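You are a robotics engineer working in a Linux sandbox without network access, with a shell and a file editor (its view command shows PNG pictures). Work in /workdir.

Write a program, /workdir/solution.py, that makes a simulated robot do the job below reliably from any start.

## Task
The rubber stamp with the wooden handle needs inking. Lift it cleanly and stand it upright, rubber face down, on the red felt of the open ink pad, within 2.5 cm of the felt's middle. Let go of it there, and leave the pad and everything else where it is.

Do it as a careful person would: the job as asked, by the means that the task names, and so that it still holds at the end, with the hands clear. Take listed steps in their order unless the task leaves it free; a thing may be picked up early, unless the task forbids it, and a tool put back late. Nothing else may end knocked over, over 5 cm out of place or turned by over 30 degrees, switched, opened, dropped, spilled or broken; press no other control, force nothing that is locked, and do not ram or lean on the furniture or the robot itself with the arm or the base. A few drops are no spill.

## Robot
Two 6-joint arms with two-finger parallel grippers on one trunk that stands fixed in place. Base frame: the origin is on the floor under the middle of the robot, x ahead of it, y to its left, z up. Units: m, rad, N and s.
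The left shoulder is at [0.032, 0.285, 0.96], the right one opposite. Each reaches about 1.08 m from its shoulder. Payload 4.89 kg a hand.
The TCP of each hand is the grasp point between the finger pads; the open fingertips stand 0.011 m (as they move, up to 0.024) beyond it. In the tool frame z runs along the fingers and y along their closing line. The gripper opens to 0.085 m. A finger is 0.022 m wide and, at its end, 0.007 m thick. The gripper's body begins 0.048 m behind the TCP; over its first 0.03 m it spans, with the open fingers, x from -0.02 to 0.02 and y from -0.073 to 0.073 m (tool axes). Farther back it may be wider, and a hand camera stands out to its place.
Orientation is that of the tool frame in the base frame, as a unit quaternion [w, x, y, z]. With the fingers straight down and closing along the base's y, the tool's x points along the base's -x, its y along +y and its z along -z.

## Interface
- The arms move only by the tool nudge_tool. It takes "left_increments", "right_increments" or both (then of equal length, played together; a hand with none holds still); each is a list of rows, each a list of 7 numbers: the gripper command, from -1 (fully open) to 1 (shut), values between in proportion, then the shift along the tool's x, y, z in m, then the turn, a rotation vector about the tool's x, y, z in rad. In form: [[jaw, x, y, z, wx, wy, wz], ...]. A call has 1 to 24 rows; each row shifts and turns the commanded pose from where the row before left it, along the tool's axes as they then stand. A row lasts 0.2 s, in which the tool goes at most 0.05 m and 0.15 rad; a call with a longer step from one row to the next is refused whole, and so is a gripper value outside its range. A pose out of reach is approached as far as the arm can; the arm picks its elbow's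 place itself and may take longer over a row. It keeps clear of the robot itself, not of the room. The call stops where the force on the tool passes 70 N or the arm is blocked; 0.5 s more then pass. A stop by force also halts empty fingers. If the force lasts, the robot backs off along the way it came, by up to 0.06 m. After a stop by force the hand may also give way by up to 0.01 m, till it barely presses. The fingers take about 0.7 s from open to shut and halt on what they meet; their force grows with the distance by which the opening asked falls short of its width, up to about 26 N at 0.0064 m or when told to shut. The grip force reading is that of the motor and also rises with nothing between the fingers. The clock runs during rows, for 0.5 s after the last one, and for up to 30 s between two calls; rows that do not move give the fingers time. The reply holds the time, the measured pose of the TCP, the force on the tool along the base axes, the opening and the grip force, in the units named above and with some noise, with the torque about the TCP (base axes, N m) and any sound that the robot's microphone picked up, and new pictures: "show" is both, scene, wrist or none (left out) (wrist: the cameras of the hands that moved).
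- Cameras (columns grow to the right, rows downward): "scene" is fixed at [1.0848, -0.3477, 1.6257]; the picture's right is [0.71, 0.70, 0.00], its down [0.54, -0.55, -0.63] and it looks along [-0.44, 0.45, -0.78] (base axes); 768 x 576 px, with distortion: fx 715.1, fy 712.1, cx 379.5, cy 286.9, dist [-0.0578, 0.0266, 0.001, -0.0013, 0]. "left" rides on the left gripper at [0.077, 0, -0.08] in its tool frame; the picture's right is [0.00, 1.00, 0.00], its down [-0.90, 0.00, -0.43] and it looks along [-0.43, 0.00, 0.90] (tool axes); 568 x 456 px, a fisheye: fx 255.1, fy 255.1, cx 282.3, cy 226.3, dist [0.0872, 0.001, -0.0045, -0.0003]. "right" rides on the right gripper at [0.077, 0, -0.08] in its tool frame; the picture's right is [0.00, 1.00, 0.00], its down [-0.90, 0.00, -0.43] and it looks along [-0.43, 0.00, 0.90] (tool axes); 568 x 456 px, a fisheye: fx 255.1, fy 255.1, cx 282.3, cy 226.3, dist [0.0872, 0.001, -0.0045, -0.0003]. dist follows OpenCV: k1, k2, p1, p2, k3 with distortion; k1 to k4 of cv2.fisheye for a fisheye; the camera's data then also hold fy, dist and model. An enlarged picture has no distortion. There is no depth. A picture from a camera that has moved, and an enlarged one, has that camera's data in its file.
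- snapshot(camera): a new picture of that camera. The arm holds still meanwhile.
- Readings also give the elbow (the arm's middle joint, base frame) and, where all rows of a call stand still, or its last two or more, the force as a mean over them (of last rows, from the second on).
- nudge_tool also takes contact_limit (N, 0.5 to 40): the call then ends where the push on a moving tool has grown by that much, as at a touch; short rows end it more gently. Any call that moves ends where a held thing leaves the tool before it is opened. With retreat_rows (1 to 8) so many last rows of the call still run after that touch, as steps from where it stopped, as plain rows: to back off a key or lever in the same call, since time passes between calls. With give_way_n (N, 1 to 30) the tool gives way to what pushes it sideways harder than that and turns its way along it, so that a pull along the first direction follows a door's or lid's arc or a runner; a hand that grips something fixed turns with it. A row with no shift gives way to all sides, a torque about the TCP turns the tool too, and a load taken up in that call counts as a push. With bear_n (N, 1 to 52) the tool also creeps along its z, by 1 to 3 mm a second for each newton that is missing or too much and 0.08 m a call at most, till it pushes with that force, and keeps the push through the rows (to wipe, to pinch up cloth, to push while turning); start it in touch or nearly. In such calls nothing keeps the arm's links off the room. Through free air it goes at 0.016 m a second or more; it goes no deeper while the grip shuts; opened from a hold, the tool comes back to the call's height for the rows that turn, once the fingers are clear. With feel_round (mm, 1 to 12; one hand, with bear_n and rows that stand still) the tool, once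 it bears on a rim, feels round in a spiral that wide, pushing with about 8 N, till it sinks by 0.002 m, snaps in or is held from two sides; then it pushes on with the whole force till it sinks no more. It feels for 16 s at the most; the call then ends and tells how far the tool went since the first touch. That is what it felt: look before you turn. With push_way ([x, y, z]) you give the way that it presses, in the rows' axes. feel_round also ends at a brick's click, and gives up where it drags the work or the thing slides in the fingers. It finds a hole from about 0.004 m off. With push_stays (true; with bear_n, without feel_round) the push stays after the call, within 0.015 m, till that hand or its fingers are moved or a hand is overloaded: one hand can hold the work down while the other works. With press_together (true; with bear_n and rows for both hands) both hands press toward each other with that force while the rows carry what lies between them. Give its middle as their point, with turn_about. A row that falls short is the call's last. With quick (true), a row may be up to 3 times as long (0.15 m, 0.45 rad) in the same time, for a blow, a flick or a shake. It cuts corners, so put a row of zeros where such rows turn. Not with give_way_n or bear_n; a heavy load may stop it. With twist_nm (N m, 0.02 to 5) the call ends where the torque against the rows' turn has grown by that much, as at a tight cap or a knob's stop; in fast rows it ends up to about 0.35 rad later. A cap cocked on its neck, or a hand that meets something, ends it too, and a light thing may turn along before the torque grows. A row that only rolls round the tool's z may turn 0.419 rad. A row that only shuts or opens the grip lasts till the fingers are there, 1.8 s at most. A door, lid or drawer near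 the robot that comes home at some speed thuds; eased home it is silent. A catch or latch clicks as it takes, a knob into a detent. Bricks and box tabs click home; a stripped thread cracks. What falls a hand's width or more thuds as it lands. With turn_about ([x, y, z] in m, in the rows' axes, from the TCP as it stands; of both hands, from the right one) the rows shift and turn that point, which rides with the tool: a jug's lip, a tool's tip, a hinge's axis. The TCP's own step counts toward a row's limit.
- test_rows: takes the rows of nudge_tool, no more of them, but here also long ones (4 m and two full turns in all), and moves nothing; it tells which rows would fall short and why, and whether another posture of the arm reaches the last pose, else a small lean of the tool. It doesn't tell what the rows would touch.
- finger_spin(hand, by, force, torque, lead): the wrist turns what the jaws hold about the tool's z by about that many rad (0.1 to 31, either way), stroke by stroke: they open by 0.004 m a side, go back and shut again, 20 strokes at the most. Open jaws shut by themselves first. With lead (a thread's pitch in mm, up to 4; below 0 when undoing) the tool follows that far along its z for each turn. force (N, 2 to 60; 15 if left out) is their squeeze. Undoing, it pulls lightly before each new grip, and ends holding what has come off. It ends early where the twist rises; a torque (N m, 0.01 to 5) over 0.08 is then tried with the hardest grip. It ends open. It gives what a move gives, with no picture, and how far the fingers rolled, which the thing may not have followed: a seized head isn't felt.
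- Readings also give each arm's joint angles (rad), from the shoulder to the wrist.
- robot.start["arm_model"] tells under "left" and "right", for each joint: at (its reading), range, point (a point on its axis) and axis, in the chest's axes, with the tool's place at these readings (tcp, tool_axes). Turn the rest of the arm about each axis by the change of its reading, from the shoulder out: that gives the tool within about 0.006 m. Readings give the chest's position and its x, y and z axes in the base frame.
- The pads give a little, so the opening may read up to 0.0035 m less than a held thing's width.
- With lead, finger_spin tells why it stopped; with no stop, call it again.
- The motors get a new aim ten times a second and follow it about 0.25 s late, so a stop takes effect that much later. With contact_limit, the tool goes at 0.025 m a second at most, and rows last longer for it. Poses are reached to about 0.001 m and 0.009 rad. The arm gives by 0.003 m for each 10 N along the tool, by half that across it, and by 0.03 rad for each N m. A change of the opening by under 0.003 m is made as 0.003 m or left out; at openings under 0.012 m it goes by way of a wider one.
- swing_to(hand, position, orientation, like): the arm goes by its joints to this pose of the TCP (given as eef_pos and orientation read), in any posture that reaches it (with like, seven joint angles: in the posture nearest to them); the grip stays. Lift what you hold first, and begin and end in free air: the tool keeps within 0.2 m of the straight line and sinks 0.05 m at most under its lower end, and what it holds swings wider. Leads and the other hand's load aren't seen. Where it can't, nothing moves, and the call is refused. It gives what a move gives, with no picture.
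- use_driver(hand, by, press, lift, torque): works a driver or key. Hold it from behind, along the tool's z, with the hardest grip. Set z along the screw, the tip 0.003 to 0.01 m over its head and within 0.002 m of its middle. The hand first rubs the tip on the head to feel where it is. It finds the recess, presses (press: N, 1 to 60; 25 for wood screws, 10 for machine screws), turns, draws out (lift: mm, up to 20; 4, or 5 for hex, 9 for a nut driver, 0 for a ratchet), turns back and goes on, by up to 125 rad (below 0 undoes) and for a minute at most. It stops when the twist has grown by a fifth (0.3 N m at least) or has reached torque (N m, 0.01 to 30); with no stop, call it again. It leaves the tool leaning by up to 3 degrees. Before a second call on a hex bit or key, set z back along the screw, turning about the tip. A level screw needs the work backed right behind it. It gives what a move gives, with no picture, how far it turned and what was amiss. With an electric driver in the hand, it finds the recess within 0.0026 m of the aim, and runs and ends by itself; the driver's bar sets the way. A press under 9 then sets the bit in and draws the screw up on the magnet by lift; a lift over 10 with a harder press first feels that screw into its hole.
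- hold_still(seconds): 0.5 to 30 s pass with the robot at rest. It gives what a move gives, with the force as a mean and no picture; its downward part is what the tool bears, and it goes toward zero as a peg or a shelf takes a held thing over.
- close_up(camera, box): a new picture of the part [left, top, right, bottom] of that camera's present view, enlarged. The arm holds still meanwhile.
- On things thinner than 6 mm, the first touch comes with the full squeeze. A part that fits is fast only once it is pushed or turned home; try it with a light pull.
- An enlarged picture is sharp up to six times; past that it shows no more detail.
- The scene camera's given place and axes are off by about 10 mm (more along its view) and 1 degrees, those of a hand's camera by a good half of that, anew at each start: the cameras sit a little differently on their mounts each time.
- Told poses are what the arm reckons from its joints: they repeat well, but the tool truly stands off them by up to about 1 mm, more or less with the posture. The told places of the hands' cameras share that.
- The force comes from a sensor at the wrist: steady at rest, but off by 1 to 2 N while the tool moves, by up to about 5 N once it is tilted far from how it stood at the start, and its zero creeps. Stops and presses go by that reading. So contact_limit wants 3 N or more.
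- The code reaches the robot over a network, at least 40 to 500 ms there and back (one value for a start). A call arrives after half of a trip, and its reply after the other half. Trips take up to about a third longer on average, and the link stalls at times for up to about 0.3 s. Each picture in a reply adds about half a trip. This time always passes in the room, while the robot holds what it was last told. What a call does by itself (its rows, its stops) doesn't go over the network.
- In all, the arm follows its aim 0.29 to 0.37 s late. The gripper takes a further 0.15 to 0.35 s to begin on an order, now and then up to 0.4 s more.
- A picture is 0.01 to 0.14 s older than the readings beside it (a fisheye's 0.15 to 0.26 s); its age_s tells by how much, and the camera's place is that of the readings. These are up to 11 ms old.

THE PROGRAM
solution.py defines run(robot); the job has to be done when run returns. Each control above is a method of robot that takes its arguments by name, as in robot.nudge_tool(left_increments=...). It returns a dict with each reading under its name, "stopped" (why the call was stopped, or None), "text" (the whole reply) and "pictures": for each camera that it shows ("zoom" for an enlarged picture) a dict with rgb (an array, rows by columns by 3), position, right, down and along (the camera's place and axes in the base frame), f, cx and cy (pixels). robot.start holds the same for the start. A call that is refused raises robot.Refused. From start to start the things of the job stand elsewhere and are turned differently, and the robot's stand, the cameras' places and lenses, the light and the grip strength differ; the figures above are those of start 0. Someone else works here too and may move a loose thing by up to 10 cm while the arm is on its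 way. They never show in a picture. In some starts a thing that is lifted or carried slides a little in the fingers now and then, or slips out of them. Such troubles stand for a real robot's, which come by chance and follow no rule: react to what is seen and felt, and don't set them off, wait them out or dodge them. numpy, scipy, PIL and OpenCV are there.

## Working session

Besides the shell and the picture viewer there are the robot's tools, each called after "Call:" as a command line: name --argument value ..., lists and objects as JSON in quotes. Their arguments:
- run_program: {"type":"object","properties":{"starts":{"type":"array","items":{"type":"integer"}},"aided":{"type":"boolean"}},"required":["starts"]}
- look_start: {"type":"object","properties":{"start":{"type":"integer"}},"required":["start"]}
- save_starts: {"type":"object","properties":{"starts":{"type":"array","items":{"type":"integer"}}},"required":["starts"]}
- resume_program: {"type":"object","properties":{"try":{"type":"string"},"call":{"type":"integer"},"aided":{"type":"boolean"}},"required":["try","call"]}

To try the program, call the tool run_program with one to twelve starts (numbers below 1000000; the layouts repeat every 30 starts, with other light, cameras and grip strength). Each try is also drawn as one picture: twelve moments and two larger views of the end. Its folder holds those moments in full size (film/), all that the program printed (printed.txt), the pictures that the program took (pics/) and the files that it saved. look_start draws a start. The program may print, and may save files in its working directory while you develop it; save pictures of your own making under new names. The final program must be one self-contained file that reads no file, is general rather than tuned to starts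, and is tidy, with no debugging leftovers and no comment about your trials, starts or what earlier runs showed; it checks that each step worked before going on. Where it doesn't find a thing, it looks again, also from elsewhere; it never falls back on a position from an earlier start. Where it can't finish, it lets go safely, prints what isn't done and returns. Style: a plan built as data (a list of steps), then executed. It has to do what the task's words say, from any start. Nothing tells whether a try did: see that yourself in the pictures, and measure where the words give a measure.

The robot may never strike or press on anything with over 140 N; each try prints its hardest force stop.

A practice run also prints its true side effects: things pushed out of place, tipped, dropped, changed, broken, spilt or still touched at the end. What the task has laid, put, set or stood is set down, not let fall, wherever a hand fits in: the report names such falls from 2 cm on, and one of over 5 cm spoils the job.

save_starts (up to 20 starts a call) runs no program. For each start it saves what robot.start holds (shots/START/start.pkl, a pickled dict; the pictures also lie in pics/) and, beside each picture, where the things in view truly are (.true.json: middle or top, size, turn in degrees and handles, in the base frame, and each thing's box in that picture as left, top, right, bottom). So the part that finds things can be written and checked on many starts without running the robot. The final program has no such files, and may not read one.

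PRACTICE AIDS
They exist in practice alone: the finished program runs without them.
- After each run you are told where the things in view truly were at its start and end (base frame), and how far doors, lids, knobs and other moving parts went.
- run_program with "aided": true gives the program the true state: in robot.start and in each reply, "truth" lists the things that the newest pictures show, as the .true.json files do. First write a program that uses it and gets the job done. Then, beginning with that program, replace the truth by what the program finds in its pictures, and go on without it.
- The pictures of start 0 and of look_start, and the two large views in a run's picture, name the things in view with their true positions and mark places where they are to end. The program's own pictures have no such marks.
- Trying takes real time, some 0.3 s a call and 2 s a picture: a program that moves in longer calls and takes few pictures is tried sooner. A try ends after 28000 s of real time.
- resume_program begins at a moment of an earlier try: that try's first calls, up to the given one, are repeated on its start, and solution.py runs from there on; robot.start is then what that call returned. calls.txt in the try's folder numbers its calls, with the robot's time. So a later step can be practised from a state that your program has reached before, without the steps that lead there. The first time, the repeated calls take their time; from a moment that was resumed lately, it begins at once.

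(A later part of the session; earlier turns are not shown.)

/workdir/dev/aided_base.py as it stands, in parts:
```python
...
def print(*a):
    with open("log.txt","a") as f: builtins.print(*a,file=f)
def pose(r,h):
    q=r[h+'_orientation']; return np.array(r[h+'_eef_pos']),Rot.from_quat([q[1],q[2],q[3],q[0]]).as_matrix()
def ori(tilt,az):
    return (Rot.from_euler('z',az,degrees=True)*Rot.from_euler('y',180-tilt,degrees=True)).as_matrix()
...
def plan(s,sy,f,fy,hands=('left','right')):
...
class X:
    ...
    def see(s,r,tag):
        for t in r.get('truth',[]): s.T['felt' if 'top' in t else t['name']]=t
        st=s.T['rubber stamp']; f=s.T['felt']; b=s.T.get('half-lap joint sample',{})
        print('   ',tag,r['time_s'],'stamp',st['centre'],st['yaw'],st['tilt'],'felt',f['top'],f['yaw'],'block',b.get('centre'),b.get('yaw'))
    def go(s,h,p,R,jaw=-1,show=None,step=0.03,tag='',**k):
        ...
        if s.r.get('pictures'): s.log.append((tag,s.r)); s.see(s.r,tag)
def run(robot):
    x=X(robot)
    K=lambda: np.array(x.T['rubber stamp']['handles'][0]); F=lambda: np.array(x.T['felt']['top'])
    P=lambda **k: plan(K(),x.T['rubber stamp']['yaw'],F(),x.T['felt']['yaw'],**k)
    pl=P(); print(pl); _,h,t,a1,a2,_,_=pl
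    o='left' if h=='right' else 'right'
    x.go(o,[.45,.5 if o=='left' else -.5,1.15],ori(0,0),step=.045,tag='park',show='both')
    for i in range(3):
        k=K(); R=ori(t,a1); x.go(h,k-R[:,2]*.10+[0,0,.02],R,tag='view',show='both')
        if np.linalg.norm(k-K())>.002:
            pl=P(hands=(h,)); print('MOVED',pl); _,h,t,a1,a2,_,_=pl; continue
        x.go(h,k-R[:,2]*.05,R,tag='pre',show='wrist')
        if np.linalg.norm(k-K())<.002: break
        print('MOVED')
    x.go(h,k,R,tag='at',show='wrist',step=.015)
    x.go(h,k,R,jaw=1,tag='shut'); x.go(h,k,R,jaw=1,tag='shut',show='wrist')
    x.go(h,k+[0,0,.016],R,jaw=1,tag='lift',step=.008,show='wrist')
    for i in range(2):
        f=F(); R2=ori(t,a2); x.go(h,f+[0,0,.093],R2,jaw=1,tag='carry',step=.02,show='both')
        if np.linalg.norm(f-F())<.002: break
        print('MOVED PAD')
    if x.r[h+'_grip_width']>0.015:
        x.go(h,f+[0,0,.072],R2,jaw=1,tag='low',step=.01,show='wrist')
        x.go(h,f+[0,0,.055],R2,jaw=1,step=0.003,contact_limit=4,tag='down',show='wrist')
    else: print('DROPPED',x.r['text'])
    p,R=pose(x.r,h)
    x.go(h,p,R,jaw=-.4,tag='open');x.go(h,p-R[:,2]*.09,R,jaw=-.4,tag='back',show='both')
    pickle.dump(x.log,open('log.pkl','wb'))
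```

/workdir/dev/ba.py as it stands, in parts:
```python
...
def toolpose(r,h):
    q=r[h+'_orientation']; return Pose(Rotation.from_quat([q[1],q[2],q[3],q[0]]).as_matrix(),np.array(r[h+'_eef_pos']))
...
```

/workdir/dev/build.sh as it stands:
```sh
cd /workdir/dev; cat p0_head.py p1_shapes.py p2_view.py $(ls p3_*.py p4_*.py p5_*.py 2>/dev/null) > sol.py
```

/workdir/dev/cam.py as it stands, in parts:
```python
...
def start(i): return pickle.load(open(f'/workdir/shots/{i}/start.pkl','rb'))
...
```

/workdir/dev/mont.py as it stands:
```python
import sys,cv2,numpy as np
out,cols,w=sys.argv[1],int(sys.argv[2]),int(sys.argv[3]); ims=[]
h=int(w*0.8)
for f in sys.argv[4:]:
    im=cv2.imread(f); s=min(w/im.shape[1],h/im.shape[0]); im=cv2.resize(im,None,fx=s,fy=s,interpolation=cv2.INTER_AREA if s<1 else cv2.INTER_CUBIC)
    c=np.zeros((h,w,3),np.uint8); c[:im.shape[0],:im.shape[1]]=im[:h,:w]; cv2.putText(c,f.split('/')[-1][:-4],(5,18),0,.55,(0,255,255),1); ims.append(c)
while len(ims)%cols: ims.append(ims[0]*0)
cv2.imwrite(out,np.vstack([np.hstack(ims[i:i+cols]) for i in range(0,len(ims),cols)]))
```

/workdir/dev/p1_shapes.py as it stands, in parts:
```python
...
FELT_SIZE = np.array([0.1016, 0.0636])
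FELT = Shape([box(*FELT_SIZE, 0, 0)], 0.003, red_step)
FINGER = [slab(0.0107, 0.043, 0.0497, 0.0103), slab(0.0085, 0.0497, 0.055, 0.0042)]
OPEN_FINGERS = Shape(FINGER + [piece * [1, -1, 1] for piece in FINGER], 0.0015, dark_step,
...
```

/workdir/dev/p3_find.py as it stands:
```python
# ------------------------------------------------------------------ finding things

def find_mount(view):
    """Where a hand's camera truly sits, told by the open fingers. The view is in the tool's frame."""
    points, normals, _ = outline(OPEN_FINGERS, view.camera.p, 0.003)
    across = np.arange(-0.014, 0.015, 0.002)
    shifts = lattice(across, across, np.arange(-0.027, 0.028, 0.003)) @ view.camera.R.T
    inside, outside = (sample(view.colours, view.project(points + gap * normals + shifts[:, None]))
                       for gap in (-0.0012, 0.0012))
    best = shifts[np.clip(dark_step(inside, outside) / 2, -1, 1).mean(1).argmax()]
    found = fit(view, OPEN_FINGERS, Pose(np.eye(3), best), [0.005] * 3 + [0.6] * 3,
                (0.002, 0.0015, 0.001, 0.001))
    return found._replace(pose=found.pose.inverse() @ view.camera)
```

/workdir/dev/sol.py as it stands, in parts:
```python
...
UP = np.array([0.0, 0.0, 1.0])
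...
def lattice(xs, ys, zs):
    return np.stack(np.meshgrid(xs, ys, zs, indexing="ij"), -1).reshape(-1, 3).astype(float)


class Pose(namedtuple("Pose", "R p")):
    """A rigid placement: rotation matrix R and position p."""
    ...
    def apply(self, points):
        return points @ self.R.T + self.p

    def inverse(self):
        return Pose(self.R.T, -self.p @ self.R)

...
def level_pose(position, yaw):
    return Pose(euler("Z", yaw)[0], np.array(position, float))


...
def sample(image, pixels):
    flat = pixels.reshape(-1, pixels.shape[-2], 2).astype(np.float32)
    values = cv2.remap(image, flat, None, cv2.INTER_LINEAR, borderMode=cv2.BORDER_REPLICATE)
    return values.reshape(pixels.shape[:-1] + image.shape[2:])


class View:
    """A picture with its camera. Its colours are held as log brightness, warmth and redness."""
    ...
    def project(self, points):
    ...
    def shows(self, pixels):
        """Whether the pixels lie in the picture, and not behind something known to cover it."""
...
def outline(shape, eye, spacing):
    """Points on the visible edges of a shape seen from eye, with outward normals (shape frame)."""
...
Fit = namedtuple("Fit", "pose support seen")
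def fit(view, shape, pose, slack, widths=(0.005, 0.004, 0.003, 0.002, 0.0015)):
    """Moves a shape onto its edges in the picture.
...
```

```bash
cd /workdir; python3 - <<'E'
s=open('dev/aided_base.py').read()
s=s[:s.index('def run(robot)')]+'''
def both(x,P,R):
    rows={}
    for h in P:
        p0,R0=pose(x.r,h); w=Rot.from_matrix(R0.T@R[h]).as_rotvec(); n=10; Rc=R0; rows[h+'_increments']=[]
        for i in range(n):
            rows[h+'_increments'].append([-1.]+[float(v) for v in (*(Rc.T@(np.array(P[h])-p0)/n),*(w/n))]); Rc=Rc@Rot.from_rotvec(w/n).as_matrix()
        rows[h+'_increments']+=[[-1,0,0,0,0,0,0]]*2
    x.r=x.robot.nudge_tool(**rows,show='both'); x.log.append(('survey',x.r)); x.see(x.r,'survey')
def lookat(x,h,p,az,tilt,ang,d,tag,show='wrist'):
    R=ori(tilt,az); c=p-d*ori(ang,az)[:,2]; x.go(h,c-R@[.077,0,-.08],R,tag=tag,show=show,step=.045)
def run(robot):
    x=X(robot); rng=np.random.default_rng(int(robot.start['left_eef_pos'][0]*1e4))
    K=lambda: np.array(x.T['rubber stamp']['handles'][0]); F=lambda: np.array(x.T['felt']['top'])
    P=lambda **k: plan(K(),x.T['rubber stamp']['yaw'],F(),x.T['felt']['yaw'],**k)
    both(x,{'left':[.62,.2,1.2],'right':[.62,-.15,1.2]},{'left':ori(35,0),'right':ori(35,0)})
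    pl=P(); print(pl); _,h,t,a1,a2,_,_=pl
    o='left' if h=='right' else 'right'
    x.go(o,[.45,.5 if o=='left' else -.5,1.15],ori(0,0),step=.045,tag='park')
    lookat(x,h,F(),10 if F()[1]>.15 else 0,45,50,.23,'feltview')
    lookat(x,h,K(),a1,45,52,.2,'stampview')
    k=K(); R=ori(t,a1); x.go(h,k-R[:,2]*.05,R,tag='pre')
    x.go(h,k,R,tag='at',step=.015)
    x.go(h,k,R,jaw=1,tag='shut'); x.go(h,k+[0,0,.03],R,jaw=1,tag='lift',step=.008)
    s=rng.uniform(.35,.75); q=k+(F()-k)*s; q[2]=.96; q[0]=np.clip(q[0]-.02,.8,1.)
    R2=ori(t,rng.uniform(-30,30))@Rot.from_euler('z',rng.choice([-1,1])*rng.uniform(40,110),degrees=True).as_matrix()
    x.go(h,q,R2,jaw=1,tag='held',step=.02,show='wrist')
    x.go(h,q,R2,jaw=-1,tag='open'); x.go(h,q+[-.08,0,.1],ori(45,0),tag='dropped',show='both')
    lookat(x,h,K(),rng.uniform(0,30),45,50,.23,'lying1',show='wrist')
    lookat(x,h,K(),rng.uniform(-25,10),45,55,.16,'lying2',show='both')
    pickle.dump(x.log,open('log.pkl','wb'))
'''
open('solution.py','w').write(s)
E
```

```text
(no output)
```

Call:
run_program --starts '[0,2,3,7,9,11,12,15,20,21,24,28]' --aided true

```text
start 0: the program ran to its end; ended at 36 s after 13 calls; force stops 0; side effects: stamp tipped; stamp was dropped, not set down; rubber stamp was let fall 8 cm into its place; picture: runs/006_start0/film.png
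truly, at the start (base frame, m): rubber stamp middle [1.006, -0.03, 0.919], turned 0.0 degrees; ink pad top [0.854, 0.091, 0.864], turned 27.0 degrees; ink pad middle [0.838, 0.123, 0.858], turned 27.0 degrees
truly, at the end (base frame, m): rubber stamp middle [0.866, -0.134, 0.866], turned -106.0 degrees; ink pad top [0.854, 0.091, 0.864], turned 27.0 degrees; half-lap joint sample middle [1.006, -0.03, 0.865], turned 90.0 degrees; ink pad middle [0.838, 0.123, 0.858], turned 27.0 degrees; strapping machine switch switch middle [0.749, -0.42, 0.72], turned to -0.0 degrees (shut 0.0, open 90.0)
truly, parts that move: strapping machine switch switch turns from 0 (shut) to 90 (open) degrees: -0 at the start, -0 to -0 on the way, -0 at the end

start 2: the program ran to its end; ended at 37 s after 13 calls; force stops 2, the hardest at 109 N; side effects: stamp tipped; stamp on the floor; stamp was dropped, not set down; picture: runs/006_start2/film.png
truly, at the start (base frame, m): rubber stamp middle [0.787, -0.08, 0.919], turned 0.0 degrees; ink pad top [0.871, 0.264, 0.864], turned -162.0 degrees; half-lap joint sample middle [0.787, -0.08, 0.865], turned 90.0 degrees
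truly, at the end (base frame, m): ink pad top [0.887, 0.277, 0.864], turned -163.0 degrees; ink pad middle [0.897, 0.243, 0.858], turned -163.0 degrees; half-lap joint sample middle [0.787, -0.08, 0.865], turned 90.0 degrees; thickness gauge probe middle [1.06, 0.45, 1.123], slid to -0.0 (shut 0.0, open 0.07); thickness gauge lever middle [1.029, 0.398, 1.226], turned to -0.0 degrees (shut 0.0, open 70.0); thickness gauge switch switch middle [0.989, 0.685, 0.892], turned to -0.0 degrees (shut 0.0, open 90.0)
truly, parts that move: thickness gauge probe slides from 0 (shut) to 70 (open) mm: -0 at the start, -0 to -0 on the way, -0 at the end; thickness gauge lever turns from 0 (shut) to 70 (open) degrees: -0 at the start, -0 to -0 on the way, -0 at the end; strapping machine switch switch turns from 0 (shut) to 90 (open) degrees: -0 at the start, -0 to -0 on the way, -0 at the end; thickness gauge switch switch turns from 0 (shut) to 90 (open) degrees: -0 at the start, -0 to -0 on the way, -0 at the end

start 3: the program ran to its end; ended at 39 s after 13 calls; force stops 0; side effects: stamp tipped; stamp was dropped, not set down; rubber stamp was let fall 7 cm into its place; picture: runs/006_start3/film.png
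truly, at the start (base frame, m): rubber stamp middle [0.92, -0.043, 0.919], turned 0.0 degrees; ink pad top [1.08, 0.223, 0.864], turned 126.0 degrees
truly, at the end (base frame, m): rubber stamp middle [0.989, 0.001, 0.866], turned -15.0 degrees; ink pad top [1.081, 0.224, 0.864], turned 126.0 degrees; half-lap joint sample middle [0.92, -0.043, 0.865], turned 90.0 degrees; ink pad middle [1.051, 0.202, 0.858], turned 126.0 degrees; inspection card middle [1.25, -0.05, 0.851], turned 0.0 degrees
truly, parts that move: thickness gauge probe slides from 0 (shut) to 70 (open) mm: -0 at the start, -0 to -0 on the way, -0 at the end; thickness gauge lever turns from 0 (shut) to 70 (open) degrees: -0 at the start, -0 to -0 on the way, -0 at the end

start 7: the program ran to its end; ended at 32 s after 13 calls; force stops 0; side effects: stamp tipped; stamp was dropped, not set down; rubber stamp was let fall 8 cm into its place; picture: runs/006_start7/film.png
truly, at the start (base frame, m): rubber stamp middle [0.941, -0.08, 0.919], turned 0.0 degrees; ink pad top [0.922, 0.195, 0.864], turned -34.0 degrees
truly, at the end (base frame, m): rubber stamp middle [0.971, 0.059, 0.866], turned 78.0 degrees; ink pad top [0.922, 0.195, 0.864], turned -34.0 degrees; half-lap joint sample middle [0.941, -0.08, 0.865], turned 90.0 degrees; ink pad middle [0.942, 0.225, 0.858], turned -34.0 degrees; inspection card middle [1.2, -0.05, 0.851], turned 0.0 degrees; thickness gauge probe middle [1.01, 0.45, 1.123], slid to -0.0 (shut 0.0, open 0.07); thickness gauge lever middle [0.979, 0.398, 1.226], turned to -0.0 degrees (shut 0.0, open 70.0)
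truly, parts that move: thickness gauge lever turns from 0 (shut) to 70 (open) degrees: -0 at the start, -0 to -0 on the way, -0 at the end; thickness gauge probe slides from 0 (shut) to 70 (open) mm: -0 at the start, -0 to -0 on the way, -0 at the end

start 9: the program ran to its end; ended at 31 s after 13 calls; force stops 0; side effects: stamp tipped; stamp was dropped, not set down; rubber stamp was let fall 8 cm into its place; picture: runs/006_start9/film.png
truly, at the start (base frame, m): rubber stamp middle [0.862, -0.08, 0.919], turned 0.0 degrees; ink pad top [0.866, 0.17, 0.864], turned -32.0 degrees; half-lap joint sample middle [0.862, -0.08, 0.865], turned 90.0 degrees
truly, at the end (base frame, m): rubber stamp middle [0.838, 0.026, 0.866], turned -40.0 degrees; ink pad top [0.866, 0.17, 0.864], turned -32.0 degrees; half-lap joint sample middle [0.862, -0.08, 0.865], turned 90.0 degrees; ink pad middle [0.885, 0.201, 0.858], turned -32.0 degrees
truly, parts that move: thickness gauge lever turns from 0 (shut) to 70 (open) degrees: -0 at the start, -0 to -0 on the way, -0 at the end; thickness gauge probe slides from 0 (shut) to 70 (open) mm: -0 at the start, -0 to -0 on the way, -0 at the end

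start 11: the program ran to its end; ended at 33 s after 13 calls; force stops 0; side effects: stamp tipped; stamp was dropped, not set down; rubber stamp was let fall 8 cm into its place; picture: runs/006_start11/film.png
truly, at the start (base frame, m): rubber stamp middle [0.87, 0.053, 0.919], turned 0.0 degrees; ink pad top [0.975, 0.256, 0.864], turned 126.0 degrees; thickness gauge lever middle [0.979, 0.398, 1.226], turned to -0.0 degrees (shut 0.0, open 70.0); thickness gauge probe middle [1.01, 0.45, 1.123], slid to -0.0 (shut 0.0, open 0.07)
truly, at the end (base frame, m): rubber stamp middle [1.056, 0.13, 0.866], turned 28.0 degrees; ink pad top [0.975, 0.256, 0.864], turned 126.0 degrees; ink pad middle [0.946, 0.235, 0.858], turned 126.0 degrees; half-lap joint sample middle [0.87, 0.053, 0.865], turned 90.0 degrees; inspection card middle [1.2, -0.05, 0.851], turned 0.0 degrees; thickness gauge probe middle [1.01, 0.45, 1.123], slid to -0.0 (shut 0.0, open 0.07); thickness gauge lever middle [0.979, 0.398, 1.226], turned to -0.0 degrees (shut 0.0, open 70.0)
truly, parts that move: thickness gauge lever turns from 0 (shut) to 70 (open) degrees: -0 at the start, -0 to -0 on the way, -0 at the end; thickness gauge probe slides from 0 (shut) to 70 (open) mm: -0 at the start, -0 to -0 on the way, -0 at the end

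start 12: the program ran to its end; ended at 34 s after 13 calls; force stops 0; side effects: stamp tipped; rubber stamp was let fall 2 cm into its place; picture: runs/006_start12/film.png
truly, at the start (base frame, m): rubber stamp middle [0.923, -0.08, 0.919], turned 0.0 degrees; ink pad top [1.035, -0.072, 0.864], turned 174.0 degrees; thickness gauge lever middle [0.979, 0.398, 1.226], turned to -0.0 degrees (shut 0.0, open 70.0)
truly, at the end (base frame, m): rubber stamp middle [0.942, -0.101, 0.89], turned -21.0 degrees; ink pad top [1.036, -0.072, 0.864], turned 174.0 degrees; half-lap joint sample middle [0.922, -0.08, 0.865], turned 90.0 degrees; ink pad middle [1.032, -0.108, 0.858], turned 174.0 degrees; inspection card middle [1.2, -0.05, 0.851], turned 0.0 degrees
truly, parts that move: thickness gauge lever turns from 0 (shut) to 70 (open) degrees: -0 at the start, -0 to -0 on the way, -0 at the end

start 15: the program ran to its end; ended at 34 s after 13 calls; force stops 0; side effects: stamp tipped; stamp was dropped, not set down; rubber stamp was let fall 5 cm into its place; picture: runs/006_start15/film.png
truly, at the start (base frame, m): rubber stamp middle [0.978, -0.08, 0.919], turned 0.0 degrees; ink pad top [0.793, 0.191, 0.864], turned -129.0 degrees; ink pad middle [0.821, 0.168, 0.858], turned -129.0 degrees
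truly, at the end (base frame, m): rubber stamp middle [0.794, 0.155, 0.882], turned 136.0 degrees; ink pad top [0.793, 0.19, 0.864], turned -128.0 degrees; ink pad middle [0.822, 0.168, 0.858], turned -128.0 degrees; half-lap joint sample middle [0.978, -0.08, 0.865], turned 90.0 degrees; thickness gauge lever middle [1.029, 0.398, 1.226], turned to -0.0 degrees (shut 0.0, open 70.0); thickness gauge probe middle [1.06, 0.45, 1.123], slid to -0.0 (shut 0.0, open 0.07)
truly, parts that move: thickness gauge lever turns from 0 (shut) to 70 (open) degrees: -0 at the start, -0 to -0 on the way, -0 at the end; thickness gauge probe slides from 0 (shut) to 70 (open) mm: -0 at the start, -0 to -0 on the way, -0 at the end

start 20: the program ran to its end; ended at 36 s after 13 calls; force stops 0; side effects: stamp tipped; stamp was dropped, not set down; rubber stamp was let fall 8 cm into its place; picture: runs/006_start20/film.png
truly, at the start (base frame, m): rubber stamp middle [0.943, -0.08, 0.919], turned 0.0 degrees; ink pad top [0.838, -0.023, 0.864], turned 108.0 degrees; ink pad middle [0.804, -0.034, 0.858], turned 108.0 degrees
truly, at the end (base frame, m): rubber stamp middle [0.886, -0.168, 0.872], turned -31.0 degrees; ink pad top [0.837, -0.02, 0.864], turned 109.0 degrees; half-lap joint sample middle [0.945, -0.08, 0.865], turned 92.0 degrees; ink pad middle [0.803, -0.032, 0.858], turned 109.0 degrees; inspection card middle [1.2, -0.05, 0.851], turned 0.0 degrees; strapping machine switch switch middle [0.699, -0.47, 0.72], turned to -0.0 degrees (shut 0.0, open 90.0)
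truly, parts that move: thickness gauge lever turns from 0 (shut) to 70 (open) degrees: -0 at the start, -0 to -0 on the way, -0 at the end; strapping machine switch switch turns from 0 (shut) to 90 (open) degrees: -0 at the start, -0 to -0 on the way, -0 at the end

start 21: the program ran to its end; ended at 37 s after 13 calls; force stops 0; side effects: stamp tipped; stamp was dropped, not set down; rubber stamp was let fall 7 cm into its place; picture: runs/006_start21/film.png
truly, at the start (base frame, m): rubber stamp middle [0.876, -0.03, 0.919], turned 0.0 degrees; ink pad top [0.976, 0.333, 0.864], turned 180.0 degrees; half-lap joint sample middle [0.876, -0.03, 0.865], turned 90.0 degrees
truly, at the end (base frame, m): rubber stamp middle [0.936, 0.248, 0.872], turned -34.0 degrees; ink pad top [0.976, 0.334, 0.864], turned 180.0 degrees; ink pad middle [0.976, 0.298, 0.858], turned 180.0 degrees; thickness gauge probe middle [1.06, 0.5, 1.123], slid to -0.0 (shut 0.0, open 0.07); half-lap joint sample middle [0.876, -0.03, 0.865], turned 90.0 degrees; thickness gauge lever middle [1.029, 0.448, 1.226], turned to -0.0 degrees (shut 0.0, open 70.0); inspection card middle [1.25, 0.0, 0.851], turned 0.0 degrees
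truly, parts that move: thickness gauge probe slides from 0 (shut) to 70 (open) mm: -0 at the start, -0 to -0 on the way, -0 at the end; thickness gauge lever turns from 0 (shut) to 70 (open) degrees: -0 at the start, -0 to -0 on the way, -0 at the end; thickness gauge switch switch turns from 0 (shut) to 90 (open) degrees: -0 at the start, -0 to -0 on the way, -0 at the end

start 24: the program ran to its end; ended at 31 s after 13 calls; force stops 0; side effects: stamp was dropped, not set down; rubber stamp was let fall 5 cm into its place; picture: runs/006_start24/film.png
truly, at the start (base frame, m): rubber stamp middle [1.021, -0.13, 0.919], turned 0.0 degrees; ink pad top [0.906, -0.115, 0.864], turned 70.0 degrees
truly, at the end (base frame, m): rubber stamp middle [0.959, -0.145, 0.889], turned 89.0 degrees; ink pad top [0.903, -0.114, 0.864], turned 71.0 degrees; ink pad middle [0.869, -0.102, 0.858], turned 71.0 degrees; half-lap joint sample middle [1.022, -0.13, 0.865], turned 90.0 degrees; inspection card middle [1.2, -0.1, 0.851], turned 0.0 degrees
truly, parts that move: thickness gauge lever turns from 0 (shut) to 70 (open) degrees: -0 at the start, -0 to -0 on the way, -0 at the end; thickness gauge probe slides from 0 (shut) to 70 (open) mm: -0 at the start, -0 to -0 on the way, -0 at the end

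start 28: the program ran to its end; ended at 35 s after 14 calls; force stops 0; side effects: stamp tipped; stamp on the floor; stamp was dropped, not set down; picture: runs/006_start28/film.png
truly, at the start (base frame, m): rubber stamp middle [0.879, -0.03, 0.919], turned 0.0 degrees; ink pad top [0.791, 0.272, 0.864], turned 15.0 degrees; half-lap joint sample middle [0.879, -0.03, 0.865], turned 90.0 degrees; ink pad middle [0.781, 0.307, 0.858], turned 15.0 degrees
truly, at the end (base frame, m): rubber stamp middle [0.272, 0.161, 0.022], turned -143.0 degrees; ink pad top [0.791, 0.272, 0.864], turned 15.0 degrees
truly, parts that move: thickness gauge lever turns from 0 (shut) to 70 (open) degrees: -0 at the start, -0 to -0 on the way, -0 at the end; thickness gauge probe slides from 0 (shut) to 70 (open) mm: -0 at the start, -0 to -0 on the way, -0 at the end
```

```bash
cd /workdir; tail -9 runs/006_start2/log.txt | cut -c1-200; for s in 0 3 7 9 11 12 15 20 21 24; do tail -1 runs/006_start$s/log.txt | cut -c1-70; done; ls runs/006_start0/pics/*.png | xargs -n1 basename | tr '\n' ' '; python3 dev/mont.py dev/a.png 4 440 $(for s in 3 12 21; do ls runs/006_start$s/pics/{001_left,001_right}.png runs/006_start$s/pics/003_*.png runs/006_start$s/pics/013_[lr]*.png; done)
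```

```text
lift err [0.1 0.1 0.3] 0.004  0.0308 30.5 []
held err [ 1.1 -0.4 -1.2] 0.009  0.0308 30.7 []
    held 25.5 stamp [0.829, 0.161, 0.945] -34.0 50 felt [0.871, 0.264, 0.864] -162.0 block [0.787, -0.08, 0.865] 90.0
open err [-0.3  0.   0.7] 0.005  0.0848 0.1 ['heard: thud']
dropped err [-0.1  0.  -0.1] 0.006  0.0848 0.1 []
    dropped 31.7 stamp [1.172, 0.622, 0.016] 175.0 89 felt [0.871, 0.264, 0.864] -162.0 block [0.787, -0.08, 0.865] 90.0
lying1 err [-280.1 -376.3  703.2] 0.119 stopped in row 9 (left hand): the force on the tool passed its limit at 76 N (the readings 0.086 1.5 []
lying2 err [-317.  -378.9  759.1] 0.249 stopped in row 3 (left hand): the force on the tool passed its limit at 109 N (the reading 0.0856 0.0 []
    lying2 36.7 stamp [1.172, 0.622, 0.016] 175.0 89 felt [0.887, 0.277, 0.864] -163.0 block [0.787, -0.08, 0.865] 90.0
    lying2 35.9 stamp [0.866, -0.134, 0.866] -106.0 89 felt [0.854, 0.
    lying2 38.6 stamp [0.989, 0.001, 0.866] -15.0 89 felt [1.081, 0.22
    lying2 32.1 stamp [0.971, 0.059, 0.866] 78.0 89 felt [0.922, 0.195
    lying2 31.2 stamp [0.838, 0.026, 0.866] -40.0 89 felt [0.866, 0.17
    lying2 33.3 stamp [1.056, 0.13, 0.866] 28.0 89 felt [0.975, 0.256,
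    lying2 33.9 stamp [0.942, -0.101, 0.89] -21.0 74 felt [1.036, -0.0
    lying2 33.6 stamp [0.794, 0.155, 0.882] 136.0 97 felt [0.793, 0.19
    lying2 35.6 stamp [0.886, -0.168, 0.872] -31.0 107 felt [0.837, -0
    lying2 36.7 stamp [0.936, 0.248, 0.872] -34.0 95 felt [0.976, 0.33
    lying2 31.0 stamp [0.959, -0.145, 0.889] 89.0 0 felt [0.903, -0.11
000_left.png 000_right.png 000_scene.png 001_left.png 001_right.png 001_scene.png 003_right.png 005_right.png 011_right.png 014_right.png 014_scene.png 015_right.png 016_right.png 016_scene.png ls: cannot access 'runs/006_start3/pics/013_[lr]*.png': No such file or directory
ls: cannot access 'runs/006_start12/pics/013_[lr]*.png': No such file or directory
ls: cannot access 'runs/006_start21/pics/013_[lr]*.png': No such file or directory
```

View /workdir/dev/a.png

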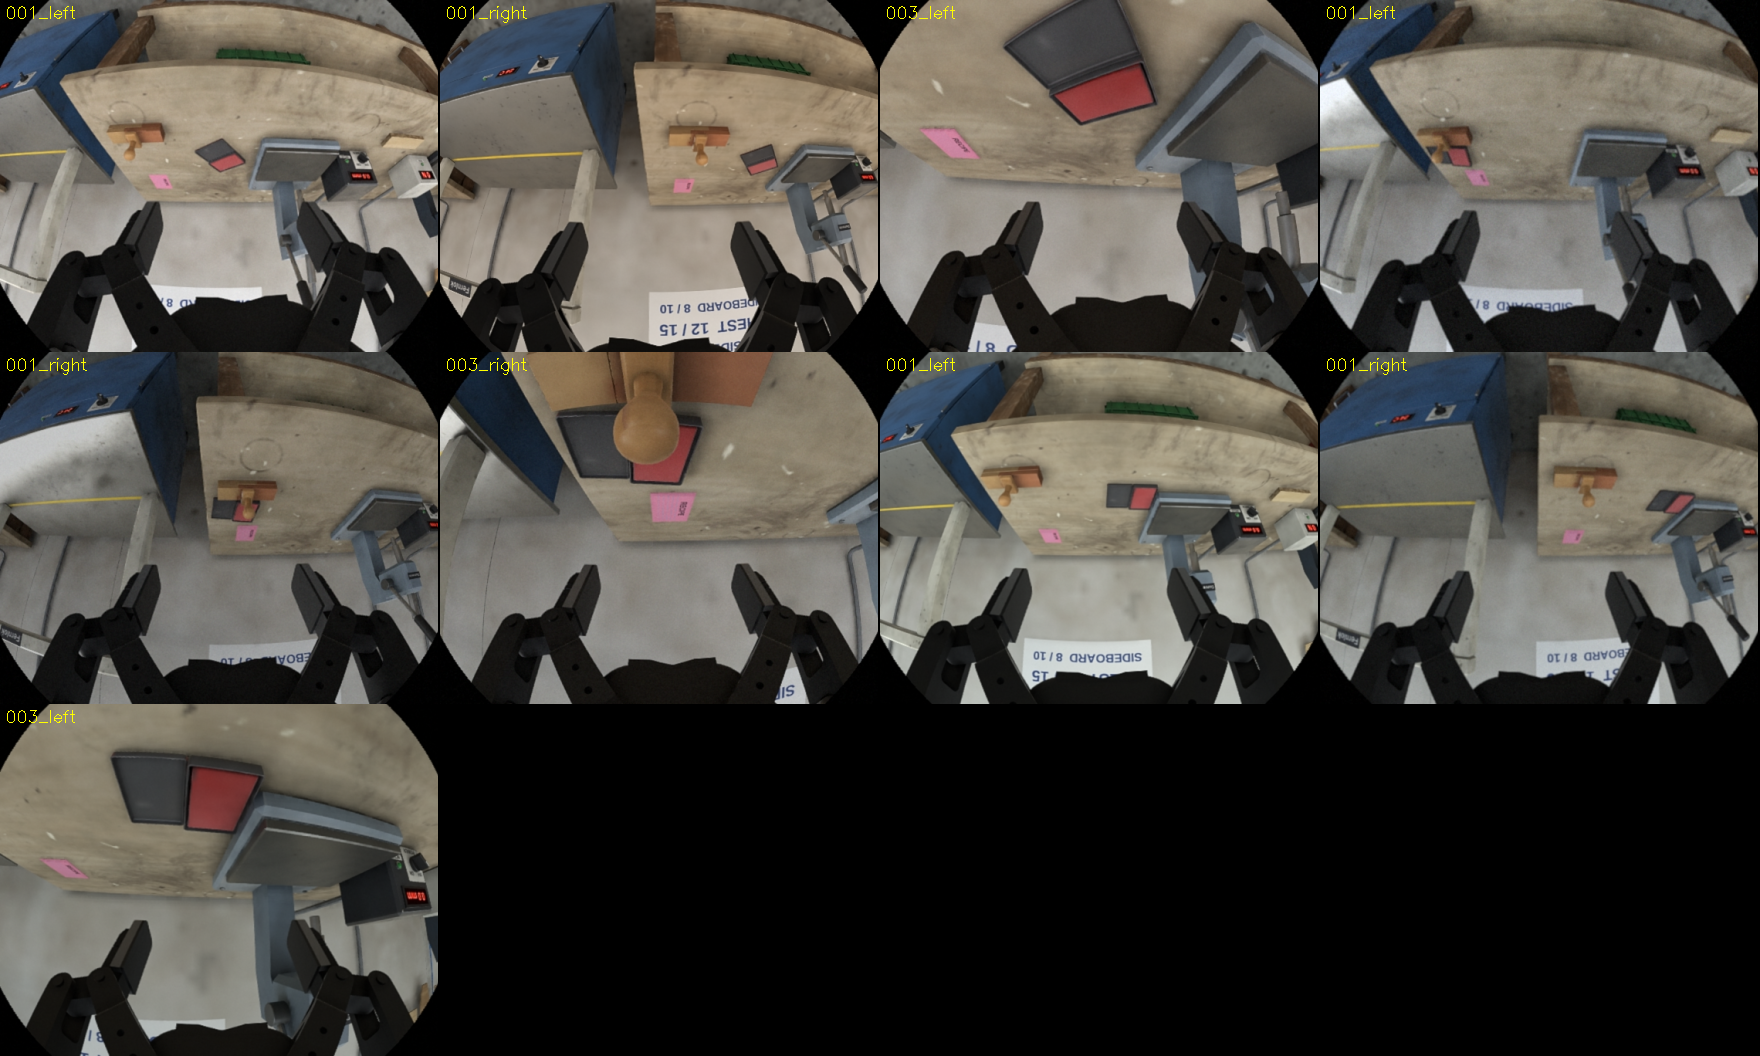

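```bash
cd /workdir/dev; export OMP_NUM_THREADS=1 OPENBLAS_NUM_THREADS=1
cat >> p3_find.py <<'E'
def within_work(points):
    return np.all((points > WORK_SPACE[0]) & (points < WORK_SPACE[1]), -1)


def felt_guesses(view, height):
    """Level rectangles of the felt's size, laid on each red patch of the picture."""
    guesses = []
    for level in (0.2, 0.3, 0.42):
        red = (view.colours[..., 2] > level).astype(np.uint8)
        for contour in cv2.findContours(red, cv2.RETR_EXTERNAL, cv2.CHAIN_APPROX_SIMPLE)[0]:
            rays = view.rays(contour[:, 0])
            if cv2.contourArea(contour) < 30 or rays[:, 2].max() > -0.2:
                continue
            middle, size, yaw = cv2.minAreaRect((rays[:, :2] / -rays[:, 2:]).astype(np.float32))
            for size, yaw in ((np.array(size), yaw), (np.array(size[::-1]), yaw + 90)):
                drop = np.min(FELT_SIZE / size) if height is None else view.camera.p[2] - height
                pose = level_pose(view.camera.p + drop * np.r_[middle, -1], yaw)
                spare = (FELT_SIZE - drop * size) / 2
                if within_work(pose.p) and spare.min() > -0.012 and np.prod(drop * size / FELT_SIZE) > 0.25:
                    corners = lattice(*[[-s, s] if s > 0.003 else [0] for s in spare], [0])
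                    guesses += [Pose(pose.R, p) for p in pose.apply(corners)]
    return guesses


def fit_felt(view, guess, height_slack):
    """Fits the felt; it counts if it is red within a dark rim. Its y then points to the lid."""
    pose, support, seen = fit(view, FELT, guess, [0.02, 0.02, height_slack, 0, 0, 10])

    def colours(points):
        pixels = view.project(pose.apply(points))
        return sample(view.colours, pixels)[view.shows(pixels)]

    points, normals, _ = outline(FELT, UP, FELT.spacing)
    inside, rim = colours(0.7 * points), colours(points + 0.003 * normals)
    if min(len(inside), len(rim)) < 0.3 * len(points):
        return Fit(pose, 0.0, seen)
    bright, warmth, redness = inside[np.argsort(inside[:, 2])[len(inside) // 3:]].mean(0)
    if redness < max(0.12, 0.3 * warmth) or warmth < 0.9 * redness or np.median(rim[:, 0]) > bright:
        return Fit(pose, 0.0, seen)
    sides = [sample(view.colours, view.project(pose.apply(0.7 * points + [0, y, 0]))) for y in (LID, -LID)]
    lid, other = (np.median(side[:, 0] + 2 * np.abs(side[:, 1])) for side in sides)
    return Fit(pose if lid < other else pose @ HALF_TURN, support, seen)


def find_felt(view, height=None, last=None):
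    """The best fit of the felt in a picture, or None."""
    guesses = felt_guesses(view, height) + ([last] if last else [])
    fits = [fit_felt(view, guess, 0.02 if height is None else 0.004) for guess in guesses]
    return max((f for f in fits if f.support > 0.45), key=lambda f: f.support * f.seen, default=None)


E
python3 - <<'E'
s=open('p1_shapes.py').read()
s=s.replace("FINGER = [slab","LID = 0.072\nFINGER = [slab")
open('p1_shapes.py','w').write(s.rstrip('\n')+'''
HALF_TURN = level_pose([0, 0, 0], 180)
WORK_SPACE = np.array([[0.55, -0.6, 0.7], [1.35, 0.75, 1.1]])


''')
E
cat > data.py <<'E'
from ba import *
import glob, functools
def things(r):
    T={}
    for t in r.get('truth',[]): T['felt' if 'top' in t else t['name']]=t
    return T
def pictures(pat):
    """yields (run, tag, cam, view, reply, truth)"""
    for d in sorted(glob.glob('/workdir/runs/'+pat)):
        try: log=pickle.load(open(d+'/log.pkl','rb'))
        except FileNotFoundError: continue
        mounts={}; T={}
        for tag,r in log:
            T={**T,**things(r)}
            for c,pic in r['pictures'].items():
                v=View(pic)
                if c!='scene':
                    tool=toolpose(r,c)
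                    if tag in('start','survey','view','park') :
                        f=find_mount(View(pic,tool.inverse()@v.camera))
                        if c not in mounts or f.support>mounts[c].support: mounts[c]=f
                    v.camera=tool@mounts[c].pose
                yield d.split('/')[-1],tag,c,v,r,T
E
sh build.sh; cat > t.py <<'E'
from data import *
import time, collections
res=collections.defaultdict(list); t=time.time()
for pat in ('006_*','004_*','005_*'):
  for run,tag,c,v,r,T in pictures(pat):
    if tag not in('start','survey','feltview','carry','back') or (tag=='start' and c!='scene'): continue
    known=tag in('carry','back') and c!='scene'
    f=find_felt(v,.864 if known else None)
    key=(tag,c=='scene')
    if f is None: res[key].append(None); print(run,tag,c,'none') if tag!='back' or c!='scene' else 0; continue
    e=(f.pose.p-T['felt']['top'])*1000; dy=(f.pose.yaw-T['felt']['yaw']+180)%360-180
    res[key].append(np.r_[e,dy,f.support])
    if np.abs(e).max()>(60 if c=='scene' or tag=='survey' else 5) or abs(dy)>5: print(run,tag,c,e,round(dy,1),round(f.support,2))
for k,l in res.items():
    a=np.array([x for x in l if x is not None]); print(k,len(a),len(l),'med',np.median(a,0),'mad',np.median(np.abs(a),0),'minsup',a[:,4].min())
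print(time.time()-t)
E
python3 t.py
```

```text
006_start28 survey right [ 314.73 -300.48   55.4 ] -15.3 0.86
006_start7 survey right [ 146.13 -262.67   57.98] 34.1 0.9
004_start32 carry scene none
004_start39 carry scene none
005_start43 carry left none
005_start44 carry scene none
005_start46 carry scene none
005_start47 carry scene [ -0.68 -18.1   -5.54] 180.0 0.77
005_start47 carry right [134.28 -18.04   8.22] 176.7 0.67
005_start48 carry scene none
('start', True) 34 34 med [1.9  1.18 3.22 0.04 0.92] mad [6.96 6.17 7.37 0.36 0.92] minsup 0.47233815593277617
('survey', True) 12 12 med [6.64 3.34 4.02 0.11 0.91] mad [7.29 4.75 7.19 0.45 0.91] minsup 0.8651487012882172
('survey', False) 24 24 med [-9.85 -2.06  5.29 -0.17  0.91] mad [10.13  3.67  5.29  0.53  0.91] minsup 0.5081912836102286
('feltview', False) 12 12 med [-1.02 -0.21 -0.6   0.2   0.92] mad [1.02 0.26 0.87 0.37 0.92] minsup 0.5984079291223028
('carry', True) 17 22 med [-0.03  1.47 -2.54  0.34  0.72] mad [7.07 6.55 8.02 0.6  0.72] minsup 0.460322313495167
('carry', False) 21 22 med [-0.54 -0.14 -0.66  0.2   0.74] mad [0.57 0.64 0.87 0.48 0.74] minsup 0.6661818043983656
('back', True) 15 22 med [-1.49 -0.24 -0.64  0.36  0.82] mad [7.23 8.49 6.26 0.39 0.82] minsup 0.46665769211675484
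('back', False) 22 22 med [-1.29 -0.09 -0.58  0.04  0.8 ] mad [1.29 0.38 0.75 0.26 0.8 ] minsup 0.6504435182083675
18.922808170318604
```

```bash
cd /workdir; python3 dev/mont.py dev/a.png 3 568 $(ls runs/005_start43/pics/*left.png | tail -4|head -1) $(ls runs/005_start47/pics/*right.png | tail -4|head -1) runs/006_start7/pics/001_right.png
```

```text
(no output)
```

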